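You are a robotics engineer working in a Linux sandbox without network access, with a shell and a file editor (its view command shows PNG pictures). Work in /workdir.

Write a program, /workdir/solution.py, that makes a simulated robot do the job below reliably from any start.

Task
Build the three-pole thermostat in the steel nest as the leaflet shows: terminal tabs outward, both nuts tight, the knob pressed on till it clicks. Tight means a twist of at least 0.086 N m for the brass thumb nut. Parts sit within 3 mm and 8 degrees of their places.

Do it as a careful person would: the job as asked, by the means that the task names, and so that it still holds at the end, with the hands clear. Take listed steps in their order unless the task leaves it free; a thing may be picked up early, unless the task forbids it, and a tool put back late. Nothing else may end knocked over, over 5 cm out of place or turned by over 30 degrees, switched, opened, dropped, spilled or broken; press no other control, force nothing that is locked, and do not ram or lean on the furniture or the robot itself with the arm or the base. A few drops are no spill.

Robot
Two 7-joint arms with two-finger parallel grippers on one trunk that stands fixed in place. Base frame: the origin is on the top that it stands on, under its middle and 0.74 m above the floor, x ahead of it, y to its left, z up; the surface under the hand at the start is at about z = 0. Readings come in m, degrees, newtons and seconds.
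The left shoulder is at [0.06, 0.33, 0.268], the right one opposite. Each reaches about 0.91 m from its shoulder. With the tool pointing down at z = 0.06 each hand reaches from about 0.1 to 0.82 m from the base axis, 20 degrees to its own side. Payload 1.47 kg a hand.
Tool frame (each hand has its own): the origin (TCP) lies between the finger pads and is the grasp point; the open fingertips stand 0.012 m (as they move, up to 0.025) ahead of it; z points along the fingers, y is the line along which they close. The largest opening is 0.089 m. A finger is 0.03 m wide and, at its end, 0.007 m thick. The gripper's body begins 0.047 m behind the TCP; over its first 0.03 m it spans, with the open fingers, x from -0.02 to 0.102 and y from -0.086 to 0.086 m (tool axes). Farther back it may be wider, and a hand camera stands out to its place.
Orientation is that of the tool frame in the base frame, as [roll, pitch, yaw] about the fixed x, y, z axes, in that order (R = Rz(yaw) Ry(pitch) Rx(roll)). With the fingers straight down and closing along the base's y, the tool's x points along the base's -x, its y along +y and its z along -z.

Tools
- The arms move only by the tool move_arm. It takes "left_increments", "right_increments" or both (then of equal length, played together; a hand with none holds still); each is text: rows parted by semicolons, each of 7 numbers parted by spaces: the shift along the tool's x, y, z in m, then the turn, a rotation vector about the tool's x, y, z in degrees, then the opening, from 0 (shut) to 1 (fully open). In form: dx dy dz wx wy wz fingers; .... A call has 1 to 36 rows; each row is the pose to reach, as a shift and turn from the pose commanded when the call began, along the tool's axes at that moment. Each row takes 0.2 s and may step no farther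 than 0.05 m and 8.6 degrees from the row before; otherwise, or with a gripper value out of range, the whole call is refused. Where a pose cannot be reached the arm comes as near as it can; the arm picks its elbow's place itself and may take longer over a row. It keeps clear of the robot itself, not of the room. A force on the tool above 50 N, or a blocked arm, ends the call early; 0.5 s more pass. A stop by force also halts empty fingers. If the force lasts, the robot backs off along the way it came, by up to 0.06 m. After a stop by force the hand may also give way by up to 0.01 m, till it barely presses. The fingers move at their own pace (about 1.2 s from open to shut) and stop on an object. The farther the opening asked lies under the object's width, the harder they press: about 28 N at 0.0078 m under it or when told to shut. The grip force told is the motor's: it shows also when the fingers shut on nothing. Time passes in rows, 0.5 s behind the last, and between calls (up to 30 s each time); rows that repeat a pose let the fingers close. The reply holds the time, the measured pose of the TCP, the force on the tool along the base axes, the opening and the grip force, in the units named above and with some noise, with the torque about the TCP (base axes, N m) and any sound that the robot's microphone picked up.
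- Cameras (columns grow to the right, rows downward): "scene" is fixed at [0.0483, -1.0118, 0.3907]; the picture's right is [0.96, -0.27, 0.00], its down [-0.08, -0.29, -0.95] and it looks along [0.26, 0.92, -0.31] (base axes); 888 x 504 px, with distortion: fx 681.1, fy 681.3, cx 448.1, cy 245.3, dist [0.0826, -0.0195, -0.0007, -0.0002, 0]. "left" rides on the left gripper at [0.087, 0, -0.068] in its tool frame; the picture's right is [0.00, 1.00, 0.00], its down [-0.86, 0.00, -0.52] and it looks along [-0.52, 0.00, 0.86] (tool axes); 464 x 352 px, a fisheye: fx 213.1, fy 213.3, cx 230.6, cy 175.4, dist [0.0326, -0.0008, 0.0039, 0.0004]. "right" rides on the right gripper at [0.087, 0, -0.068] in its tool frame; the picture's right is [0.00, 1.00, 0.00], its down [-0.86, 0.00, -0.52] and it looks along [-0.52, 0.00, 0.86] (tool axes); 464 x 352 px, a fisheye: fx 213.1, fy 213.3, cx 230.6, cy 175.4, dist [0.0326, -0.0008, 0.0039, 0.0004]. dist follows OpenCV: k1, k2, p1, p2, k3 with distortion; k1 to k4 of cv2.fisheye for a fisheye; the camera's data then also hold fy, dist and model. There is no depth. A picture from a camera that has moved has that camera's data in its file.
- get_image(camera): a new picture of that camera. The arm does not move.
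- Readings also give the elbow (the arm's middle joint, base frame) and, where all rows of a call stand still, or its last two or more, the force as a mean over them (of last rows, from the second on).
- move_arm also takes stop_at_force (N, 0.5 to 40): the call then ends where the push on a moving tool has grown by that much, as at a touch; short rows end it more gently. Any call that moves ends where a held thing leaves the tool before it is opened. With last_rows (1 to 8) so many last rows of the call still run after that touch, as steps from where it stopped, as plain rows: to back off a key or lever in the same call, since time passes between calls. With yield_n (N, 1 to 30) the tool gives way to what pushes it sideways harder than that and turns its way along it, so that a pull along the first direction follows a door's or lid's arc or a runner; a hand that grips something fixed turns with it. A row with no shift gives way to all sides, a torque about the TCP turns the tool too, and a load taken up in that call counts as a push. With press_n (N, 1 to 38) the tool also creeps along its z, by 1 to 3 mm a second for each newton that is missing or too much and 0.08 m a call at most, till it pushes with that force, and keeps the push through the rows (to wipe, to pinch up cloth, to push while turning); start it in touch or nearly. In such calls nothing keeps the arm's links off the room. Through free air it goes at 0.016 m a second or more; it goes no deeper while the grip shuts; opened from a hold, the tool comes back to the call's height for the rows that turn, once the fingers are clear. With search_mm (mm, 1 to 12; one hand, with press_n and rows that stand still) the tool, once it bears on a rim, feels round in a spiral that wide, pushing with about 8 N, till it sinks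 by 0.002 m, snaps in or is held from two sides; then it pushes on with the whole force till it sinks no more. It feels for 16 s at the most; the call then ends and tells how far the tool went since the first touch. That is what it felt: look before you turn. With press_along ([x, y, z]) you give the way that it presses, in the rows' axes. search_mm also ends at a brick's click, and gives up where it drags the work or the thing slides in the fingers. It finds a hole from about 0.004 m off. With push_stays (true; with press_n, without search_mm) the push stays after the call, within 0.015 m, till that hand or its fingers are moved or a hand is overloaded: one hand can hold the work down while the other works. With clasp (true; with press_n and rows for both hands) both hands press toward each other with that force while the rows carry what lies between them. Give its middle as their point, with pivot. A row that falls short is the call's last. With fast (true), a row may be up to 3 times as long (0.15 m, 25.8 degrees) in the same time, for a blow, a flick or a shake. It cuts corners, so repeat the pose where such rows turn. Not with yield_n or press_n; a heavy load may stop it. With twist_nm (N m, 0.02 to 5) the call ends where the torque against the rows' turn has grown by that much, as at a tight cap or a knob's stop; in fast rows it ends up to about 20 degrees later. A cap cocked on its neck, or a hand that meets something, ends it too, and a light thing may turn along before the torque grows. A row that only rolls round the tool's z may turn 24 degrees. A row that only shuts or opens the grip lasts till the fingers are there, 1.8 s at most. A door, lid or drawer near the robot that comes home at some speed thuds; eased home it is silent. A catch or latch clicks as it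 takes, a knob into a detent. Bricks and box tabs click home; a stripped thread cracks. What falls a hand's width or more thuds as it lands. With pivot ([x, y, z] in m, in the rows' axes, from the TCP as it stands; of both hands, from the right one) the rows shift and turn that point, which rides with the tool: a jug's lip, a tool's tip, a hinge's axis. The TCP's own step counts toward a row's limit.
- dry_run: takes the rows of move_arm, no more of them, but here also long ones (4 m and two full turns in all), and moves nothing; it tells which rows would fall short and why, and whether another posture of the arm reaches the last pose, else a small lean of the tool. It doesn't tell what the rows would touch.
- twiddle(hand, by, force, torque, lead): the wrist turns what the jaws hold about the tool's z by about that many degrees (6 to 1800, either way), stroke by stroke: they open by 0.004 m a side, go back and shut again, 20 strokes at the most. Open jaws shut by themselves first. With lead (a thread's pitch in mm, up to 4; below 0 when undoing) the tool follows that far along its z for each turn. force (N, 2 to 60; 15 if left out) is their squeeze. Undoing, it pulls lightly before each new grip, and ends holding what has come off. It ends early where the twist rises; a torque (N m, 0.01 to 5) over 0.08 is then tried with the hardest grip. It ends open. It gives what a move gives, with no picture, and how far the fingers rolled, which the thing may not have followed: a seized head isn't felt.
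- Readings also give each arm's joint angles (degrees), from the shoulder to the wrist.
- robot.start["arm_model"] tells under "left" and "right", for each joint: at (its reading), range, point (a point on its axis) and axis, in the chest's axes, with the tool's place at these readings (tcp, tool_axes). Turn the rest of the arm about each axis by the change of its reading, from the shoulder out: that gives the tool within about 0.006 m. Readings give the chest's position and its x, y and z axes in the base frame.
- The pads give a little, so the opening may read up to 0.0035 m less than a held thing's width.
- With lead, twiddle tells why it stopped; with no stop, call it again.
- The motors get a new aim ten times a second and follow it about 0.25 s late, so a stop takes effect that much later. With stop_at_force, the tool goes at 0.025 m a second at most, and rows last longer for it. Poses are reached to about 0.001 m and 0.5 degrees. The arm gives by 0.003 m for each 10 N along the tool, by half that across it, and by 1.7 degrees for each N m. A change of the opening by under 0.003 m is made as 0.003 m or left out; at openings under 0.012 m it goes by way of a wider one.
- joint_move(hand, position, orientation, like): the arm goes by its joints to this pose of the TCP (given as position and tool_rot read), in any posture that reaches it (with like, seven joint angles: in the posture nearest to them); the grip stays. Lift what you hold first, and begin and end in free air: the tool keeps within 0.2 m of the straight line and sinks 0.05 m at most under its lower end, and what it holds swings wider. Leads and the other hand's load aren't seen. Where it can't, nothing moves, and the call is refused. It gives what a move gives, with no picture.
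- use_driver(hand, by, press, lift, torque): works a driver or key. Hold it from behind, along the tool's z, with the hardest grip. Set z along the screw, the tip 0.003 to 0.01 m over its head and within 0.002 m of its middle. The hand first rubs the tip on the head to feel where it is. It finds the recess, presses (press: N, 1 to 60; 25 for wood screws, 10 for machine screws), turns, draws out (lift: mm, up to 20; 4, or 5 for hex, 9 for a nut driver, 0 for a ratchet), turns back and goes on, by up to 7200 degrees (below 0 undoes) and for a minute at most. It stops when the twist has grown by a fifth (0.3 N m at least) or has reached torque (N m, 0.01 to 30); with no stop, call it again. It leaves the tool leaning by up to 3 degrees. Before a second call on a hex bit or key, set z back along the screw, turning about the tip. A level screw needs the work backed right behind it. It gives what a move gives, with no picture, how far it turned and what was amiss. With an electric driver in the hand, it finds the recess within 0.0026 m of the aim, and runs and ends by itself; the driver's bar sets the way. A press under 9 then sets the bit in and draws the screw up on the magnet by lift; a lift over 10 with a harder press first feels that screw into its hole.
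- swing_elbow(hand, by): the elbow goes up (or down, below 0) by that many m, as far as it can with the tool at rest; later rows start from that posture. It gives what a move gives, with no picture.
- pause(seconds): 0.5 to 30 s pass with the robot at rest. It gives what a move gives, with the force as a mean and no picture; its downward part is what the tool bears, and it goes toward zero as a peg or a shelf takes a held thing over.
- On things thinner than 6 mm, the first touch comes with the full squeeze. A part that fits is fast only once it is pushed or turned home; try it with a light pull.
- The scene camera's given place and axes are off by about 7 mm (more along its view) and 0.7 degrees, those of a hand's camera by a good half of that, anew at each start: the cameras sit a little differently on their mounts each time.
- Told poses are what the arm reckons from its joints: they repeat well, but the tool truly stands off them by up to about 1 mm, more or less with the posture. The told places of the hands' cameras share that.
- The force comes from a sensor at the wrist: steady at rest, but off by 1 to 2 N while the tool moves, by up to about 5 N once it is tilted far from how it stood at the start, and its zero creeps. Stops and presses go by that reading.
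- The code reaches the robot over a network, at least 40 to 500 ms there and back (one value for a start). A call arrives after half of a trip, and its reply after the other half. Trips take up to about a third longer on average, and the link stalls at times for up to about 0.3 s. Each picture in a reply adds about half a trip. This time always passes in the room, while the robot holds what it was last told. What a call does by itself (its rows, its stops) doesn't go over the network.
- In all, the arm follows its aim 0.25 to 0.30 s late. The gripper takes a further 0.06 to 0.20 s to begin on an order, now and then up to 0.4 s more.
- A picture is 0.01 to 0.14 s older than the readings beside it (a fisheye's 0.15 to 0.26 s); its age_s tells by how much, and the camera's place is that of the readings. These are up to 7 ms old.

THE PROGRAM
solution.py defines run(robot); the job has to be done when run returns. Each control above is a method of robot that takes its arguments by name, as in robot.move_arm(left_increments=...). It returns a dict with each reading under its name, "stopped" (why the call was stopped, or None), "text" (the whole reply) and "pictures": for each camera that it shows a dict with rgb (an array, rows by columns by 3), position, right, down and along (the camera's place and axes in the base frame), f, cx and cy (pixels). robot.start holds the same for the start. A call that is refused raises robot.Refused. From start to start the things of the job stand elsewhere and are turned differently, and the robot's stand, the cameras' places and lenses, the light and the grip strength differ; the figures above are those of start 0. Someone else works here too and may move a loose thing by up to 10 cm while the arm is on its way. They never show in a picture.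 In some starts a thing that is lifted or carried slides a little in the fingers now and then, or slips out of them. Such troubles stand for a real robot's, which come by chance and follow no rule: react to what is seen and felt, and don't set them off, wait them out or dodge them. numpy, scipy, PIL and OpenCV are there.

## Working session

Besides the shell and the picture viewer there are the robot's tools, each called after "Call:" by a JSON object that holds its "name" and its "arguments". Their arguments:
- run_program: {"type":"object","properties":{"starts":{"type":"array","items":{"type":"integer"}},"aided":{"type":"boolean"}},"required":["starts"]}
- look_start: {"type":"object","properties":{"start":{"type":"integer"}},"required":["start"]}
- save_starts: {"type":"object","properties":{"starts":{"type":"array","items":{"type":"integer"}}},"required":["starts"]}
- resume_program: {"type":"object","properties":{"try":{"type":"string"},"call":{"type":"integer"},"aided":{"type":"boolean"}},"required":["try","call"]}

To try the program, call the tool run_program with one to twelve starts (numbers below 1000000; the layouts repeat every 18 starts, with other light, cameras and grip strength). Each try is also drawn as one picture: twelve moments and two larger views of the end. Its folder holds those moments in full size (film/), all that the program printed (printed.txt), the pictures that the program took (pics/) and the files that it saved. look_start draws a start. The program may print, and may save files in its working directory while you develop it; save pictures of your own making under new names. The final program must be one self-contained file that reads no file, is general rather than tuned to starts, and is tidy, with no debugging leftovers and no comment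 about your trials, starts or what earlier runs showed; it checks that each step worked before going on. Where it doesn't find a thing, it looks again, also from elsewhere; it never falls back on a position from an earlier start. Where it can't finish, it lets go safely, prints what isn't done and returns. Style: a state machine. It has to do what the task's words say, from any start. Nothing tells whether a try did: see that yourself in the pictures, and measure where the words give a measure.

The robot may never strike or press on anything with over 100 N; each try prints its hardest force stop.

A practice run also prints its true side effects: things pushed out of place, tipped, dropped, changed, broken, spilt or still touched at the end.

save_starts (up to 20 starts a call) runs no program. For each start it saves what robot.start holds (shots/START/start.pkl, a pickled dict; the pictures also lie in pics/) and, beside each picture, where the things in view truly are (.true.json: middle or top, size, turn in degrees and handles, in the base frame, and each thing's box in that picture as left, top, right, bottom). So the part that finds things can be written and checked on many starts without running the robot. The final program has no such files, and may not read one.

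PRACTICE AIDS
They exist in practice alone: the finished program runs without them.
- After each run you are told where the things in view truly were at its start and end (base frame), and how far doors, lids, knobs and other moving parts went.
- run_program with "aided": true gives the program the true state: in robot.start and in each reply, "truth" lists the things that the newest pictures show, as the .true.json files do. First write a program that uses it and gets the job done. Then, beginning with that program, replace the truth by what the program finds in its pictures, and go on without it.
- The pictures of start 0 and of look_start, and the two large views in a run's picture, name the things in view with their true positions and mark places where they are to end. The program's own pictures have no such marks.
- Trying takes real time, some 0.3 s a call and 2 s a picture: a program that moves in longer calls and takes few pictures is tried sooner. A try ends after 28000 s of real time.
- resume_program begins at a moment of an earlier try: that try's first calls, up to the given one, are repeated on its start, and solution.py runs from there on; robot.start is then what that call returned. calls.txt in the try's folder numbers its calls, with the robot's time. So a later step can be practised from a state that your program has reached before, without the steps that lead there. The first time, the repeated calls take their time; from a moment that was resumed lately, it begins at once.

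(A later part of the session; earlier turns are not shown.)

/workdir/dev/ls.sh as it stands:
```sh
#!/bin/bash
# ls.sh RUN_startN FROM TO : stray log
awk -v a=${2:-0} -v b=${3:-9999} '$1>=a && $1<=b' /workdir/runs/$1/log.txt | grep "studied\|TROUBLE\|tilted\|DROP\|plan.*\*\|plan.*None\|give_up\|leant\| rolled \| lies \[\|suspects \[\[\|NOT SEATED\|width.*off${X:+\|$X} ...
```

Call:
{"name": "run_program", "arguments": {"starts": [237,255,273,239,257,230,231,232,233,234,235,236]}}

```text
start 237: the program ran to its end; ended at 1624 s after 592 calls; force stops 0; side effects: none; picture: runs/044_start237/film.png
truly, at the start (base frame, m): ceramic switch body middle [0.839, -0.09, 0.036], turned 129.0 degrees; brass terminal middle [0.643, 0.054, 0.013], turned 166.0 degrees; brass terminal middle [0.6, 0.061, 0.013], turned 171.0 degrees; brass terminal middle [0.556, 0.069, 0.013], turned 176.0 degrees; brass terminal middle [0.635, 0.008, 0.013], turned 166.0 degrees; brass terminal middle [0.592, 0.016, 0.013], turned 171.0 degrees; brass terminal middle [0.548, 0.024, 0.013], turned 176.0 degrees; contact bridge middle [0.598, -0.128, 0.02], turned -147.0 degrees; contact bridge middle [0.56, -0.15, 0.02], turned -151.0 degrees; contact bridge middle [0.522, -0.172, 0.02], turned -155.0 degrees; pusher yoke middle [0.323, 0.164, 0.005], turned -68.0 degrees; sensor capsule middle [0.262, -0.113, 0.008], turned 92.0 degrees; spindle bracket middle [0.245, 0.0, 0.016], turned 6.0 degrees; brass thumb nut middle [0.135, 0.068, 0.005], turned 117.0 degrees; brass thumb nut middle [0.078, -0.217, 0.005], turned -53.0 degrees; dial knob middle [0.158, 0.237, 0.01], turned -149.0 degrees
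truly, at the end (base frame, m): ceramic switch body middle [0.399, -0.03, 0.048], turned 180.0 degrees; brass terminal middle [0.418, -0.005, 0.029], turned 178.0 degrees; brass terminal middle [0.418, -0.053, 0.029], turned 0.0 degrees; brass terminal middle [0.399, -0.005, 0.029], turned 180.0 degrees; brass terminal middle [0.38, -0.006, 0.029], turned -180.0 degrees; contact bridge middle [0.399, -0.029, 0.036], turned 180.0 degrees; contact bridge middle [0.418, -0.029, 0.035], turned -180.0 degrees; contact bridge middle [0.38, -0.029, 0.035], turned 180.0 degrees; pusher yoke middle [0.4, -0.029, 0.055], turned 0.0 degrees; sensor capsule middle [0.4, -0.031, 0.064], turned 180.0 degrees; spindle bracket middle [0.4, -0.03, 0.084], turned 0.0 degrees; brass thumb nut middle [0.364, -0.03, 0.081], turned 80.0 degrees; brass thumb nut middle [0.434, -0.03, 0.081], turned -138.0 degrees; dial knob middle [0.4, -0.03, 0.097], turned -133.0 degrees; leaflet middle [0.464, -0.374, 0.133], turned 179.0 degrees; bridge tray middle [0.56, -0.15, 0.007], turned -150.0 degrees
carry: stopped in row 8 (right hand): the held thing left the tool; the commanded pose is now the measured one
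grasp: the fingers did not get hold of the nut
The thermostat is built.

start 255: the program ran to its end; ended at 2182 s after 714 calls; force stops 0; side effects: none; picture: runs/044_start255/film.png
truly, at the start (base frame, m): ceramic switch body middle [0.839, -0.09, 0.036], turned 129.0 degrees; brass terminal middle [0.643, 0.054, 0.013], turned 166.0 degrees; brass terminal middle [0.6, 0.061, 0.013], turned 171.0 degrees; brass terminal middle [0.556, 0.069, 0.013], turned 176.0 degrees; brass terminal middle [0.635, 0.008, 0.013], turned 166.0 degrees; brass terminal middle [0.592, 0.016, 0.013], turned 171.0 degrees; brass terminal middle [0.548, 0.024, 0.013], turned 176.0 degrees; contact bridge middle [0.598, -0.128, 0.02], turned -147.0 degrees; contact bridge middle [0.56, -0.15, 0.02], turned -151.0 degrees; contact bridge middle [0.522, -0.172, 0.02], turned -155.0 degrees; pusher yoke middle [0.323, 0.164, 0.005], turned -68.0 degrees; sensor capsule middle [0.262, -0.113, 0.008], turned 92.0 degrees; spindle bracket middle [0.245, 0.0, 0.016], turned 6.0 degrees; brass thumb nut middle [0.135, 0.068, 0.005], turned 117.0 degrees; brass thumb nut middle [0.078, -0.217, 0.005], turned -53.0 degrees; dial knob middle [0.158, 0.237, 0.01], turned -149.0 degrees
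truly, at the end (base frame, m): ceramic switch body middle [0.4, -0.03, 0.048], turned 180.0 degrees; brass terminal middle [0.419, -0.006, 0.029], turned 180.0 degrees; brass terminal middle [0.419, -0.054, 0.029], turned 0.0 degrees; brass terminal middle [0.401, -0.054, 0.029], turned 0.0 degrees; brass terminal middle [0.382, -0.054, 0.029], turned 0.0 degrees; brass terminal middle [0.381, -0.007, 0.029], turned -180.0 degrees; brass terminal middle [0.4, -0.006, 0.029], turned 180.0 degrees; contact bridge middle [0.401, -0.03, 0.036], turned -180.0 degrees; contact bridge middle [0.382, -0.03, 0.035], turned -180.0 degrees; contact bridge middle [0.419, -0.03, 0.035], turned -180.0 degrees; pusher yoke middle [0.4, -0.03, 0.055], turned 0.0 degrees; sensor capsule middle [0.4, -0.032, 0.064], turned -180.0 degrees; spindle bracket middle [0.401, -0.03, 0.084], turned 0.0 degrees; brass thumb nut middle [0.365, -0.03, 0.081], turned 82.0 degrees; brass thumb nut middle [0.435, -0.03, 0.081], turned -141.0 degrees; dial knob middle [0.401, -0.03, 0.097], turned 107.0 degrees
carry: stopped in row 14 (right hand): the held thing left the tool; the commanded pose is now the measured one
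The thermostat is built.

start 273: the program ran to its end; ended at 1406 s after 523 calls; force stops 0; side effects: none; picture: runs/044_start273/film.png
truly, at the start (base frame, m): ceramic switch body middle [0.839, -0.09, 0.036], turned 129.0 degrees; brass terminal middle [0.643, 0.054, 0.013], turned 166.0 degrees; brass terminal middle [0.6, 0.061, 0.013], turned 171.0 degrees; brass terminal middle [0.556, 0.069, 0.013], turned 176.0 degrees; brass terminal middle [0.635, 0.008, 0.013], turned 166.0 degrees; brass terminal middle [0.592, 0.016, 0.013], turned 171.0 degrees; brass terminal middle [0.548, 0.024, 0.013], turned 176.0 degrees; contact bridge middle [0.598, -0.128, 0.02], turned -147.0 degrees; contact bridge middle [0.56, -0.15, 0.02], turned -151.0 degrees; contact bridge middle [0.522, -0.172, 0.02], turned -155.0 degrees; pusher yoke middle [0.323, 0.164, 0.005], turned -68.0 degrees; sensor capsule middle [0.262, -0.113, 0.008], turned 92.0 degrees; spindle bracket middle [0.245, 0.0, 0.016], turned 6.0 degrees; brass thumb nut middle [0.135, 0.068, 0.005], turned 117.0 degrees; brass thumb nut middle [0.078, -0.217, 0.005], turned -53.0 degrees; dial knob middle [0.158, 0.237, 0.01], turned -149.0 degrees
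truly, at the end (base frame, m): ceramic switch body middle [0.399, -0.03, 0.048], turned 180.0 degrees; brass terminal middle [0.381, -0.054, 0.029], turned 0.0 degrees; brass terminal middle [0.418, -0.006, 0.029], turned -178.0 degrees; brass terminal middle [0.419, -0.054, 0.029], turned 0.0 degrees; brass terminal middle [0.399, -0.006, 0.029], turned 179.0 degrees; brass terminal middle [0.4, -0.054, 0.029], turned 0.0 degrees; brass terminal middle [0.38, -0.006, 0.029], turned -180.0 degrees; contact bridge middle [0.381, -0.03, 0.035], turned -180.0 degrees; contact bridge middle [0.418, -0.03, 0.035], turned -179.0 degrees; contact bridge middle [0.399, -0.03, 0.036], turned 180.0 degrees; pusher yoke middle [0.4, -0.03, 0.055], turned 1.0 degrees; sensor capsule middle [0.399, -0.032, 0.064], turned -179.0 degrees; spindle bracket middle [0.4, -0.03, 0.084], turned 0.0 degrees; brass thumb nut middle [0.364, -0.03, 0.081], turned 79.0 degrees; brass thumb nut middle [0.434, -0.03, 0.081], turned -109.0 degrees; dial knob middle [0.4, -0.03, 0.097], turned 105.0 degrees
The thermostat is built.

start 239: the program ran to its end; ended at 1354 s after 507 calls; force stops 0; side effects: none; picture: runs/044_start239/film.png
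truly, at the start (base frame, m): ceramic switch body middle [0.157, -0.187, 0.036], turned 30.0 degrees; brass terminal middle [0.267, -0.093, 0.013], turned 1.0 degrees; brass terminal middle [0.311, -0.089, 0.013], turned 6.0 degrees; brass terminal middle [0.356, -0.085, 0.013], turned 11.0 degrees; brass terminal middle [0.263, -0.047, 0.013], turned 1.0 degrees; brass terminal middle [0.307, -0.043, 0.013], turned 6.0 degrees; brass terminal middle [0.351, -0.039, 0.013], turned 11.0 degrees; contact bridge middle [0.249, 0.144, 0.02], turned 30.0 degrees; contact bridge middle [0.288, 0.165, 0.02], turned 26.0 degrees; contact bridge middle [0.327, 0.185, 0.02], turned 22.0 degrees; pusher yoke middle [0.455, 0.124, 0.005], turned 65.0 degrees; sensor capsule middle [0.54, -0.114, 0.008], turned -56.0 degrees; spindle bracket middle [0.79, 0.02, 0.016], turned 52.0 degrees; brass thumb nut middle [0.79, -0.087, 0.005], turned -128.0 degrees; brass thumb nut middle [0.599, 0.034, 0.005], turned -89.0 degrees; dial knob middle [0.697, -0.135, 0.01], turned -13.0 degrees
truly, at the end (base frame, m): ceramic switch body middle [0.499, 0.03, 0.048], turned 0.0 degrees; brass terminal middle [0.481, 0.006, 0.029], turned 1.0 degrees; brass terminal middle [0.5, 0.006, 0.029], turned 0.0 degrees; brass terminal middle [0.519, 0.006, 0.029], turned 0.0 degrees; contact bridge middle [0.5, 0.03, 0.036], turned -1.0 degrees; contact bridge middle [0.518, 0.029, 0.035], turned 0.0 degrees; contact bridge middle [0.481, 0.029, 0.035], turned 0.0 degrees; pusher yoke middle [0.5, 0.029, 0.055], turned -180.0 degrees; sensor capsule middle [0.5, 0.032, 0.064], turned 0.0 degrees; spindle bracket middle [0.5, 0.03, 0.084], turned 0.0 degrees; brass thumb nut middle [0.464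, 0.03, 0.081], turned -139.0 degrees; brass thumb nut middle [0.534, 0.03, 0.081], turned -99.0 degrees; dial knob middle [0.5, 0.03, 0.097], turned 2.0 degrees; bridge tray middle [0.288, 0.165, 0.007], turned 27.0 degrees; leaflet middle [0.618, 0.298, 0.133], turned 1.0 degrees
The thermostat is built.

start 257: the program ran to its end; ended at 1482 s after 534 calls; force stops 0; side effects: none; picture: runs/044_start257/film.png
truly, at the start (base frame, m): ceramic switch body middle [0.157, -0.187, 0.036], turned 30.0 degrees; brass terminal middle [0.267, -0.093, 0.013], turned 1.0 degrees; brass terminal middle [0.311, -0.089, 0.013], turned 6.0 degrees; brass terminal middle [0.356, -0.085, 0.013], turned 11.0 degrees; brass terminal middle [0.263, -0.047, 0.013], turned 1.0 degrees; brass terminal middle [0.307, -0.043, 0.013], turned 6.0 degrees; brass terminal middle [0.351, -0.039, 0.013], turned 11.0 degrees; contact bridge middle [0.249, 0.144, 0.02], turned 30.0 degrees; contact bridge middle [0.288, 0.165, 0.02], turned 26.0 degrees; contact bridge middle [0.327, 0.185, 0.02], turned 22.0 degrees; pusher yoke middle [0.455, 0.124, 0.005], turned 65.0 degrees; sensor capsule middle [0.54, -0.114, 0.008], turned -56.0 degrees; spindle bracket middle [0.79, 0.02, 0.016], turned 52.0 degrees; brass thumb nut middle [0.79, -0.087, 0.005], turned -128.0 degrees; brass thumb nut middle [0.599, 0.034, 0.005], turned -89.0 degrees; dial knob middle [0.697, -0.135, 0.01], turned -13.0 degrees
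truly, at the end (base frame, m): ceramic switch body middle [0.499, 0.03, 0.048], turned 0.0 degrees; brass terminal middle [0.481, 0.005, 0.029], turned 0.0 degrees; brass terminal middle [0.519, 0.005, 0.029], turned 0.0 degrees; brass terminal middle [0.5, 0.006, 0.029], turned 0.0 degrees; contact bridge middle [0.481, 0.029, 0.035], turned -180.0 degrees; contact bridge middle [0.499, 0.029, 0.036], turned 0.0 degrees; contact bridge middle [0.518, 0.029, 0.035], turned 0.0 degrees; pusher yoke middle [0.5, 0.029, 0.055], turned -180.0 degrees; sensor capsule middle [0.5, 0.032, 0.064], turned 1.0 degrees; spindle bracket middle [0.5, 0.03, 0.084], turned 0.0 degrees; brass thumb nut middle [0.464, 0.03, 0.081], turned -138.0 degrees; brass thumb nut middle [0.534, 0.03, 0.081], turned -98.0 degrees; dial knob middle [0.5, 0.03, 0.097], turned 2.0 degrees; bridge tray middle [0.288, 0.165, 0.007], turned 27.0 degrees; leaflet middle [0.618, 0.298, 0.133], turned 1.0 degrees
The thermostat is built.

start 230: the program ran to its end; ended at 1596 s after 565 calls; force stops 0; side effects: none; picture: runs/044_start230/film.png
truly, at the start (base frame, m): ceramic switch body middle [0.09, 0.184, 0.036], turned -30.0 degrees; brass terminal middle [0.224, 0.181, 0.013], turned -94.0 degrees; brass terminal middle [0.224, 0.136, 0.013], turned -89.0 degrees; brass terminal middle [0.224, 0.092, 0.013], turned -84.0 degrees; brass terminal middle [0.27, 0.181, 0.013], turned -94.0 degrees; brass terminal middle [0.27, 0.136, 0.013], turned -89.0 degrees; brass terminal middle [0.27, 0.092, 0.013], turned -84.0 degrees; contact bridge middle [0.397, 0.219, 0.02], turned -86.0 degrees; contact bridge middle [0.397, 0.175, 0.02], turned -90.0 degrees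; contact bridge middle [0.398, 0.131, 0.02], turned -94.0 degrees; pusher yoke middle [0.254, -0.484, 0.005], turned -19.0 degrees; sensor capsule middle [0.166, -0.19, 0.008], turned 50.0 degrees; spindle bracket middle [0.385, -0.046, 0.016], turned -18.0 degrees; brass thumb nut middle [0.337, -0.219, 0.005], turned 100.0 degrees; brass thumb nut middle [0.359, -0.288, 0.005], turned 46.0 degrees; dial knob middle [0.464, -0.458, 0.01], turned -122.0 degrees
truly, at the end (base frame, m): ceramic switch body middle [0.28, -0.05, 0.048], turned -90.0 degrees; brass terminal middle [0.305, -0.069, 0.029], turned 90.0 degrees; brass terminal middle [0.256, -0.031, 0.029], turned -90.0 degrees; brass terminal middle [0.257, -0.069, 0.029], turned -90.0 degrees; brass terminal middle [0.256, -0.05, 0.029], turned -90.0 degrees; brass terminal middle [0.304, -0.031, 0.029], turned 89.0 degrees; brass terminal middle [0.305, -0.05, 0.029], turned 90.0 degrees; contact bridge middle [0.28, -0.031, 0.035], turned -89.0 degrees; contact bridge middle [0.281, -0.068, 0.035], turned -90.0 degrees; contact bridge middle [0.281, -0.05, 0.036], turned -90.0 degrees; pusher yoke middle [0.28, -0.05, 0.055], turned 91.0 degrees; sensor capsule middle [0.283, -0.05, 0.064], turned -88.0 degrees; spindle bracket middle [0.28, -0.05, 0.084], turned -90.0 degrees; brass thumb nut middle [0.28, -0.085, 0.081], turned 101.0 degrees; brass thumb nut middle [0.28, -0.015, 0.081], turned 56.0 degrees; dial knob middle [0.28, -0.05, 0.097], turned -9.0 degrees
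carry: stopped in row 5 (left hand): the held thing left the tool; the commanded pose is now the measured one
The thermostat is built.

start 231: the program ran to its end; ended at 1205 s after 473 calls; force stops 0; side effects: none; picture: runs/044_start231/film.png
truly, at the start (base frame, m): ceramic switch body middle [0.322, 0.293, 0.036], turned 26.0 degrees; brass terminal middle [0.271, 0.147, 0.013], turned -112.0 degrees; brass terminal middle [0.257, 0.105, 0.013], turned -107.0 degrees; brass terminal middle [0.243, 0.063, 0.013], turned -102.0 degrees; brass terminal middle [0.315, 0.133, 0.013], turned -112.0 degrees; brass terminal middle [0.301, 0.091, 0.013], turned -107.0 degrees; brass terminal middle [0.287, 0.049, 0.013], turned -102.0 degrees; contact bridge middle [0.465, 0.037, 0.02], turned -99.0 degrees; contact bridge middle [0.456, -0.006, 0.02], turned -103.0 degrees; contact bridge middle [0.447, -0.049, 0.02], turned -107.0 degrees; pusher yoke middle [0.365, -0.39, 0.005], turned -10.0 degrees; sensor capsule middle [0.345, -0.277, 0.008], turned -85.0 degrees; spindle bracket middle [0.483, -0.29, 0.016], turned -131.0 degrees; brass thumb nut middle [0.514, -0.58, 0.005], turned -120.0 degrees; brass thumb nut middle [0.592, -0.391, 0.005], turned -170.0 degrees; dial knob middle [0.29, -0.47, 0.01], turned 30.0 degrees
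truly, at the end (base frame, m): ceramic switch body middle [0.38, -0.15, 0.048], turned -90.0 degrees; brass terminal middle [0.355, -0.151, 0.029], turned -90.0 degrees; brass terminal middle [0.403, -0.151, 0.029], turned 90.0 degrees; brass terminal middle [0.403, -0.132, 0.029], turned 90.0 degrees; brass terminal middle [0.403, -0.17, 0.029], turned 90.0 degrees; brass terminal middle [0.355, -0.131, 0.029], turned -90.0 degrees; brass terminal middle [0.356, -0.17, 0.029], turned -90.0 degrees; contact bridge middle [0.379, -0.132, 0.035], turned -90.0 degrees; contact bridge middle [0.38, -0.151, 0.036], turned -90.0 degrees; contact bridge middle [0.379, -0.17, 0.035], turned -90.0 degrees; pusher yoke middle [0.379, -0.151, 0.055], turned 90.0 degrees; sensor capsule middle [0.381, -0.151, 0.064], turned -90.0 degrees; spindle bracket middle [0.38, -0.151, 0.084], turned -90.0 degrees; brass thumb nut middle [0.38, -0.115, 0.081], turned -74.0 degrees; brass thumb nut middle [0.38, -0.185, 0.081], turned 160.0 degrees; dial knob middle [0.38, -0.151, 0.097], turned 90.0 degrees
The thermostat is built.

start 232: the program ran to its end; ended at 1266 s after 465 calls; force stops 0; side effects: none; picture: runs/044_start232/film.png
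truly, at the start (base frame, m): ceramic switch body middle [0.391, 0.348, 0.036], turned 74.0 degrees; brass terminal middle [0.304, 0.177, 0.013], turned -92.0 degrees; brass terminal middle [0.306, 0.132, 0.013], turned -87.0 degrees; brass terminal middle [0.308, 0.088, 0.013], turned -82.0 degrees; brass terminal middle [0.35, 0.178, 0.013], turned -92.0 degrees; brass terminal middle [0.352, 0.134, 0.013], turned -87.0 degrees; brass terminal middle [0.354, 0.09, 0.013], turned -82.0 degrees; contact bridge middle [0.489, 0.131, 0.02], turned -81.0 degrees; contact bridge middle [0.494, 0.087, 0.02], turned -85.0 degrees; contact bridge middle [0.499, 0.043, 0.02], turned -89.0 degrees; pusher yoke middle [0.189, -0.028, 0.005], turned -1.0 degrees; sensor capsule middle [0.627, -0.371, 0.008], turned 48.0 degrees; spindle bracket middle [0.246, -0.317, 0.016], turned 118.0 degrees; brass thumb nut middle [0.483, -0.21, 0.005], turned -40.0 degrees; brass thumb nut middle [0.404, -0.436, 0.005], turned -168.0 degrees; dial knob middle [0.507, -0.267, 0.01], turned -89.0 degrees
truly, at the end (base frame, m): ceramic switch body middle [0.38, -0.05, 0.048], turned -90.0 degrees; brass terminal middle [0.356, -0.05, 0.029], turned -90.0 degrees; brass terminal middle [0.355, -0.032, 0.029], turned -90.0 degrees; brass terminal middle [0.404, -0.031, 0.029], turned 90.0 degrees; brass terminal middle [0.404, -0.051, 0.029], turned 90.0 degrees; brass terminal middle [0.404, -0.069, 0.029], turned 90.0 degrees; brass terminal middle [0.356, -0.07, 0.029], turned -90.0 degrees; contact bridge middle [0.379, -0.032, 0.035], turned -89.0 degrees; contact bridge middle [0.379, -0.051, 0.036], turned -90.0 degrees; contact bridge middle [0.38, -0.07, 0.035], turned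 -90.0 degrees; pusher yoke middle [0.38, -0.051, 0.055], turned -89.0 degrees; sensor capsule middle [0.382, -0.051, 0.064], turned -89.0 degrees; spindle bracket middle [0.38, -0.05, 0.084], turned -90.0 degrees; brass thumb nut middle [0.38, -0.085, 0.081], turned -34.0 degrees; brass thumb nut middle [0.38, -0.015, 0.081], turned -122.0 degrees; dial knob middle [0.38, -0.05, 0.097], turned -89.0 degrees
The thermostat is built.

start 233: the program ran to its end; ended at 1229 s after 521 calls; force stops 0; side effects: none; picture: runs/044_start233/film.png
truly, at the start (base frame, m): ceramic switch body middle [0.388, 0.384, 0.036], turned 136.0 degrees; brass terminal middle [0.204, 0.105, 0.013], turned -108.0 degrees; brass terminal middle [0.193, 0.062, 0.013], turned -103.0 degrees; brass terminal middle [0.182, 0.019, 0.013], turned -98.0 degrees; brass terminal middle [0.249, 0.094, 0.013], turned -108.0 degrees; brass terminal middle [0.238, 0.051, 0.013], turned -103.0 degrees; brass terminal middle [0.227, 0.008, 0.013], turned -98.0 degrees; contact bridge middle [0.413, 0.186, 0.02], turned -62.0 degrees; contact bridge middle [0.432, 0.146, 0.02], turned -66.0 degrees; contact bridge middle [0.45, 0.106, 0.02], turned -70.0 degrees; pusher yoke middle [0.45, -0.448, 0.005], turned 131.0 degrees; sensor capsule middle [0.391, -0.294, 0.008], turned -91.0 degrees; spindle bracket middle [0.27, -0.292, 0.016], turned 26.0 degrees; brass thumb nut middle [0.271, -0.187, 0.005], turned -109.0 degrees; brass thumb nut middle [0.373, -0.164, 0.005], turned 69.0 degrees; dial knob middle [0.537, -0.066, 0.01], turned 7.0 degrees
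truly, at the end (base frame, m): ceramic switch body middle [0.38, -0.05, 0.048], turned 90.0 degrees; brass terminal middle [0.355, -0.05, 0.029], turned -90.0 degrees; brass terminal middle [0.404, -0.049, 0.029], turned 90.0 degrees; brass terminal middle [0.403, -0.03, 0.029], turned 90.0 degrees; brass terminal middle [0.404, -0.068, 0.029], turned 90.0 degrees; brass terminal middle [0.355, -0.031, 0.029], turned -90.0 degrees; brass terminal middle [0.356, -0.069, 0.029], turned -90.0 degrees; contact bridge middle [0.38, -0.068, 0.035], turned -90.0 degrees; contact bridge middle [0.38, -0.05, 0.036], turned -90.0 degrees; contact bridge middle [0.38, -0.031, 0.035], turned -89.0 degrees; pusher yoke middle [0.379, -0.049, 0.055], turned -89.0 degrees; sensor capsule middle [0.381, -0.049, 0.064], turned -89.0 degrees; spindle bracket middle [0.38, -0.049, 0.084], turned 90.0 degrees; brass thumb nut middle [0.38, -0.015, 0.081], turned -150.0 degrees; brass thumb nut middle [0.38, -0.085, 0.081], turned 58.0 degrees; dial knob middle [0.38, -0.049, 0.097], turned -39.0 degrees
carry: stopped in row 6 (right hand): the held thing left the tool; the commanded pose is now the measured one
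The thermostat is built.

start 234: the program ran to its end; ended at 1203 s after 474 calls; force stops 0; side effects: none; picture: runs/044_start234/film.png
truly, at the start (base frame, m): ceramic switch body middle [0.222, 0.233, 0.036], turned -124.0 degrees; brass terminal middle [0.195, 0.076, 0.013], turned -107.0 degrees; brass terminal middle [0.185, 0.032, 0.013], turned -102.0 degrees; brass terminal middle [0.176, -0.011, 0.013], turned -97.0 degrees; brass terminal middle [0.24, 0.065, 0.013], turned -107.0 degrees; brass terminal middle [0.23, 0.022, 0.013], turned -102.0 degrees; brass terminal middle [0.221, -0.021, 0.013], turned -97.0 degrees; contact bridge middle [0.404, 0.064, 0.02], turned -59.0 degrees; contact bridge middle [0.425, 0.025, 0.02], turned -63.0 degrees; contact bridge middle [0.445, -0.013, 0.02], turned -67.0 degrees; pusher yoke middle [0.222, -0.238, 0.005], turned 136.0 degrees; sensor capsule middle [0.492, -0.486, 0.008], turned -2.0 degrees; spindle bracket middle [0.331, -0.487, 0.016], turned -163.0 degrees; brass thumb nut middle [0.334, -0.254, 0.005], turned 84.0 degrees; brass thumb nut middle [0.395, -0.363, 0.005], turned 162.0 degrees; dial knob middle [0.413, -0.23, 0.01], turned 33.0 degrees
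truly, at the end (base frame, m): ceramic switch body middle [0.33, -0.15, 0.048], turned -90.0 degrees; brass terminal middle [0.306, -0.131, 0.029], turned -90.0 degrees; brass terminal middle [0.307, -0.169, 0.029], turned -90.0 degrees; brass terminal middle [0.307, -0.15, 0.029], turned -90.0 degrees; brass terminal middle [0.355, -0.169, 0.029], turned 90.0 degrees; brass terminal middle [0.355, -0.15, 0.029], turned 90.0 degrees; contact bridge middle [0.331, -0.131, 0.035], turned -90.0 degrees; contact bridge middle [0.331, -0.169, 0.035], turned -90.0 degrees; contact bridge middle [0.331, -0.15, 0.036], turned -90.0 degrees; pusher yoke middle [0.331, -0.15, 0.055], turned 90.0 degrees; sensor capsule middle [0.333, -0.15, 0.064], turned -84.0 degrees; spindle bracket middle [0.331, -0.15, 0.084], turned -90.0 degrees; brass thumb nut middle [0.33, -0.115, 0.081], turned 60.0 degrees; brass thumb nut middle [0.33, -0.185, 0.081], turned 170.0 degrees; dial knob middle [0.331, -0.15, 0.097], turned 4.0 degrees
The thermostat is built.

start 235: the program ran to its end; ended at 1529 s after 564 calls; force stops 0; side effects: none; picture: runs/044_start235/film.png
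truly, at the start (base frame, m): ceramic switch body middle [0.42, 0.32, 0.036], turned 54.0 degrees; brass terminal middle [0.183, 0.194, 0.013], turned -78.0 degrees; brass terminal middle [0.195, 0.151, 0.013], turned -73.0 degrees; brass terminal middle [0.207, 0.108, 0.013], turned -68.0 degrees; brass terminal middle [0.227, 0.206, 0.013], turned -78.0 degrees; brass terminal middle [0.239, 0.163, 0.013], turned -73.0 degrees; brass terminal middle [0.251, 0.121, 0.013], turned -68.0 degrees; contact bridge middle [0.384, 0.157, 0.02], turned -75.0 degrees; contact bridge middle [0.394, 0.114, 0.02], turned -79.0 degrees; contact bridge middle [0.403, 0.071, 0.02], turned -83.0 degrees; pusher yoke middle [0.387, -0.336, 0.005], turned -133.0 degrees; sensor capsule middle [0.159, -0.082, 0.008], turned -39.0 degrees; spindle bracket middle [0.38, -0.23, 0.016], turned 155.0 degrees; brass thumb nut middle [0.264, -0.116, 0.005], turned 66.0 degrees; brass thumb nut middle [0.182, -0.259, 0.005], turned 15.0 degrees; dial knob middle [0.353, -0.135, 0.01], turned -6.0 degrees
truly, at the end (base frame, m): ceramic switch body middle [0.33, -0.05, 0.048], turned -90.0 degrees; brass terminal middle [0.306, -0.069, 0.029], turned -90.0 degrees; brass terminal middle [0.354, -0.031, 0.029], turned 90.0 degrees; brass terminal middle [0.354, -0.05, 0.029], turned 90.0 degrees; brass terminal middle [0.354, -0.069, 0.029], turned 90.0 degrees; contact bridge middle [0.33, -0.069, 0.035], turned -90.0 degrees; pusher yoke middle [0.33, -0.05, 0.055], turned -89.0 degrees; sensor capsule middle [0.333, -0.051, 0.064], turned -89.0 degrees; spindle bracket middle [0.331, -0.05, 0.084], turned 90.0 degrees; brass thumb nut middle [0.33, -0.085, 0.081], turned 127.0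 degrees; brass thumb nut middle [0.33, -0.015, 0.081], turned -107.0 degrees; dial knob middle [0.331, -0.05, 0.097], turned -7.0 degrees
grasp: the fingers did not get hold of the bracket
The thermostat is built.

start 236: the program ran to its end; ended at 1411 s after 568 calls; force stops 0; side effects: none; picture: runs/044_start236/film.png
truly, at the start (base frame, m): ceramic switch body middle [0.266, 0.337, 0.036], turned 144.0 degrees; brass terminal middle [0.225, 0.053, 0.013], turned -89.0 degrees; brass terminal middle [0.229, 0.008, 0.013], turned -84.0 degrees; brass terminal middle [0.234, -0.036, 0.013], turned -79.0 degrees; brass terminal middle [0.271, 0.057, 0.013], turned -89.0 degrees; brass terminal middle [0.275, 0.013, 0.013], turned -84.0 degrees; brass terminal middle [0.279, -0.032, 0.013], turned -79.0 degrees; contact bridge middle [0.481, 0.132, 0.02], turned -74.0 degrees; contact bridge middle [0.491, 0.09, 0.02], turned -78.0 degrees; contact bridge middle [0.501, 0.047, 0.02], turned -82.0 degrees; pusher yoke middle [0.286, -0.297, 0.005], turned -143.0 degrees; sensor capsule middle [0.227, -0.144, 0.008], turned -88.0 degrees; spindle bracket middle [0.487, -0.315, 0.016], turned -40.0 degrees; brass thumb nut middle [0.436, -0.108, 0.005], turned 42.0 degrees; brass thumb nut middle [0.336, -0.18, 0.005], turned -59.0 degrees; dial knob middle [0.346, -0.414, 0.01], turned -52.0 degrees
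truly, at the end (base frame, m): ceramic switch body middle [0.38, -0.1, 0.048], turned 90.0 degrees; brass terminal middle [0.405, -0.118, 0.029], turned 90.0 degrees; brass terminal middle [0.357, -0.1, 0.029], turned -90.0 degrees; brass terminal middle [0.405, -0.08, 0.029], turned 90.0 degrees; brass terminal middle [0.357, -0.119, 0.029], turned -90.0 degrees; brass terminal middle [0.356, -0.081, 0.029], turned -90.0 degrees; brass terminal middle [0.405, -0.099, 0.029], turned 90.0 degrees; contact bridge middle [0.38, -0.081, 0.035], turned -90.0 degrees; contact bridge middle [0.381, -0.118, 0.035], turned -90.0 degrees; contact bridge middle [0.38, -0.1, 0.036], turned -90.0 degrees; pusher yoke middle [0.38, -0.1, 0.055], turned -90.0 degrees; sensor capsule middle [0.382, -0.1, 0.064], turned -90.0 degrees; spindle bracket middle [0.381, -0.1, 0.084], turned -90.0 degrees; brass thumb nut middle [0.38, -0.135, 0.081], turned -9.0 degrees; brass thumb nut middle [0.38, -0.065, 0.081], turned -55.0 degrees; dial knob middle [0.381, -0.1, 0.097], turned 112.0 degrees
carry: stopped in row 6 (right hand): the held thing left the tool; the commanded pose is now the measured one
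The thermostat is built.
```

```bash
cd /workdir/dev; python /tmp/stat.py 044 2>&1 | cut -c1-220 | tail -30; for n in 237 255 235; do echo "--$n"; X="SLANT\|near\|jm off\|refused\|out of reach" ./ls.sh 044_start$n | grep -v "true tilted\| rolled \|width [0-9]*\.[0-9]0 tool off \[ \?-\?0" | sed 's/{.*}//; s/None \[.*\]//; s/, (\[.*//' | cut -c1-130; done
```

```text
start230 {'approach': 20, 'align': 18, 'set_down': 2, 'inspect': 1} ['bridge 3 NOT SEATED', 'capsule carry@371: stopped in row 5 (left hand): the held thing left the tool; ']
start231 {'approach': 18, 'align': 16} ['bridge 2 NOT SEATED']
start232 {'approach': 17, 'align': 17, 'set_down': 1} []
start233 {'approach': 18, 'align': 17, 'inspect': 1} ['capsule carry@357: stopped in row 6 (right hand): the held thing left the tool;']
start234 {'approach': 19, 'align': 16, 'set_down': 2} []
start235 {'approach': 22, 'align': 16, 'set_down': 2, 'inspect': 3} ['bracket grasp@359: the fingers did not get hold of the bracket']
start236 {'approach': 21, 'align': 18, 'set_down': 3, 'inspect': 2} ['knob carry@468: stopped in row 6 (right hand): the held thing left the tool;']
start237 {'search': 11, 'approach': 23, 'align': 16, 'set_down': 3, 'inspect': 1} ['terminal 6 carry@263: stopped in row 8 (right hand): the held thing left the tool;', 'nut 1 grasp@441: the fingers did not get hold of t
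start239 {'search': 2, 'approach': 19, 'align': 16, 'set_down': 3} []
start255 {'search': 6, 'approach': 26, 'align': 18, 'set_down': 6, 'inspect': 4} ['nut 2 carry@464: stopped in row 14 (right hand): the held thing left the tool', 'rolled 4260', 'rolled 310']
start257 {'search': 2, 'approach': 21, 'align': 16, 'set_down': 3} []
start273 {'search': 2, 'approach': 20, 'align': 16, 'set_down': 3} []
switch body  {1: 11, 3: 1} last [-0.5  0.   0.5] first [-0.5  0.   5.2] []
term         {2: 46, 4: 2, 8: 1} last [-0.4  0.   5.2] first [1.6 6.9 8.1] [[1.6, 11.5, 5.2, 5.5, 5.4, 5.2, 5.4, 5.2]]
term_mid     {2: 24} last [2.9 4.4 5.2] first [5.2 6.7 7.9] []
bridge       {2: 29, 3: 1, 4: 4, 7: 2} last [-0.5  0.   1.2] first [6.6 7.3 8.1] [[7.1, 5.8, 6.9, 6.1, 7.0, 6.9, -0.1], [6.8, 6.5, 7.0, 6.1, 7.2, 6.4, -0.0]]
yoke         {1: 11, 3: 1} last [-0.6 -0.   3. ] first [-0.4  0.  14. ] []
capsule      {1: 12} last [-0.5  0.1  0.6] first [-0.5  0.1  0.6] []
bracket      {1: 12} last [-0.7 -0.4  2.8] first [-0.7 -0.4  2.8] []
nut          {2: 24, 4: 1} last [-0.1  4.7  5. ] first [7.6 8.4 8.9] []
knob         {1: 9, 2: 2, 3: 1} last [0.7 1.6 3.2] first [ 0.7  1.6 11.5] []
lift [1.3 2.  4.9 5.9 6.4] Fz [-2.7 -1.1  0.6  2.7  3.7]
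--237
92 plan right body(840,-89,130|0.95) (8.5, 32, 35.0, 0.0) 22.50 cost 62.60  leans 30.00 30.00
263 TROUBLE LEFT TOOL
302 jm off [ 11. -0. -11. -0. 1. 0. -1.]
441 TROUBLE the fingers did not get hold of the nut
481 plan right nut(78,-218,-0|0.68) (16, 2.5, 0.0, 0.0) 30 cost 65.22  leans -36.00 -36.00
486 near 6 joint_move right [ 51. -34. 27. 163. 12. 85. -10.]
532 plan left knob(159,237,0|0.80) (28, 6, 0.0, 0.0) 42 cost 74.91  leans -30.00 -30.00
547 studied [157.3 236.54 0. ] 3 ('knob(157,237,0|0.82)', 1.0
547 plan left knob(157,237,0|0.82) (28, 6, 0.0, 0.0) 42 cost 52.23  leans -30.00 -30.00
--255
19 near 8 move_arm right [ 27. -42. -19. 139. -13. 83. 14.]
65 plan right body(839,-87,129|0.85) (8.5, 32, 35.0, 0.0) 22.50 cost 86.22  leans 30.00 30.00
452 plan right nut(78,-217,-0|0.72) (16, 2.5, 0.0, 0.0) 30 cost 65.71  leans -36.00 -36.00
464 TROUBLE LEFT TOOL
468 suspects [[245.0, 98.0, -1.0]]
484 studied [245.89 99.53 0. ] 3 ('nut(250,98,-119|0.88)', 90.0
484 plan right nut*(250,98,-119|0.88) (15.3, 0, 0.0, 0.0) 24.30 cost 92.67  leans -10.00 55.00
489 lies [-0.35 0.06 -0. -0. -0. 0.09] 0.98 51
564 studied [244.22 83.55 0. ] 3 ('nut(245,84,0|0.93)', 1.0
564 plan right nut*(244,84,43|0.93) (15.3, 0, 0.0, 0.0) 24.30 cost 204.43  leans -0.00 70.00
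567 lies [-0.16 0.22 -0. -0. -0. 0. ] 0.88 35
593 studied [244.22 83.55 0. ] 3 ('nut(243,83,-69|0.78)', 90.0
593 plan right nut*(253,87,-69|0.78) (15.3, 0, 0.0, 0.0) 24.30 cost 97.84  leans -0.00 70.00
598 lies [-0.57 -0.51 -0. -0. 0. -0.11] 0.82 42
651 plan left knob(156,238,-0|0.78) (28, 6, 0.0, 0.0) 42 cost 75.44  leans -30.00 -30.00
655 near -20 move_arm right [ 36. -45. -25. 138. -18. 84. 20.]
670 studied [157.99 237.25 0. ] 3 ('knob(158,238,0|0.79)', 1.0
670 plan left knob(158,238,0|0.79) (28, 6, 0.0, 0.0) 42 cost 51.86  leans -30.00 -30.00
--235
27 jm off [-39. -1. 38. 0. 1. 0. -1.]
199 plan right term(188,194,-80|0.92) (10, 12.5, 0.0, 0.0) 24 cost 54.66  leans -15.00 -15.00
359 TROUBLE the fingers did not get hold of the bracket
363 suspects [[347.0, -127.0, -1.0]]
376 studied [ 347.28 -127.48 -1. ] 3 ('brac(338,-100,-49|0.31)', 131.0
422 studied [ 263.19 -115.76 0. ] 3 ('nut(264,-115,0|0.91)', 1.0
456 plan right nut(181,-258,0|0.95) (16, 2.5, 0.0, 0.0) 30 cost 73.42  leans -30.00 -30.00
525 studied [ 353.52 -135.49 0. ] 3 ('knob(353,-135,-0|0.83)', 0.0
```

```bash
cd /workdir; ls; ls dev; wc -l solution.py dev/*.py
```

```text
dev
old
pics
runs
shots
solution.py
start0
arm.py
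base.py
base2.py
bench.py
build.py
cal0.pkl
dbg.py
devlog.py
dropdata.py
exp1.py
exp2.py
exp3.py
exph.py
f1.py
f2.py
f3.py
f4.py
f5.py
fake.py
find.py
fitgeo.py
furn.pkl
geo.py
job.py
kin.py
kinds.py
lg.sh
lr.sh
ls.sh
mont.py
nest.pkl
nests.pkl
old
old2
parts.py
space.py
steps.py
tany.py
tdet.py
tools.py
tori.py
tpatch.py
tpinch.py
tright.py
truth.py
tstray.py
vis.py
xdrop.py
xelb.py
xnut.py
xrec.py
xself.py
xshort.py
xstart.py
xtop.py
  2335 solution.py
   211 dev/arm.py
    27 dev/base.py
    40 dev/base2.py
   439 dev/bench.py
    19 dev/build.py
    19 dev/dbg.py
    45 dev/devlog.py
    28 dev/dropdata.py
   120 dev/exp1.py
    24 dev/exp2.py
    23 dev/exp3.py
    48 dev/exph.py
    31 dev/f1.py
    38 dev/f2.py
    49 dev/f3.py
    43 dev/f4.py
    15 dev/f5.py
    53 dev/fake.py
   311 dev/find.py
    81 dev/fitgeo.py
    38 dev/geo.py
   456 dev/job.py
   140 dev/kin.py
    14 dev/kinds.py
    15 dev/mont.py
   125 dev/parts.py
   177 dev/space.py
   107 dev/steps.py
    25 dev/tany.py
    17 dev/tdet.py
    46 dev/tools.py
    20 dev/tori.py
    20 dev/tpatch.py
     8 dev/tpinch.py
    37 dev/tright.py
    15 dev/truth.py
    40 dev/tstray.py
   309 dev/vis.py
    56 dev/xdrop.py
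    26 dev/xelb.py
    39 dev/xnut.py
    45 dev/xrec.py
    29 dev/xself.py
     6 dev/xshort.py
    14 dev/xstart.py
    44 dev/xtop.py
  5867 total
```

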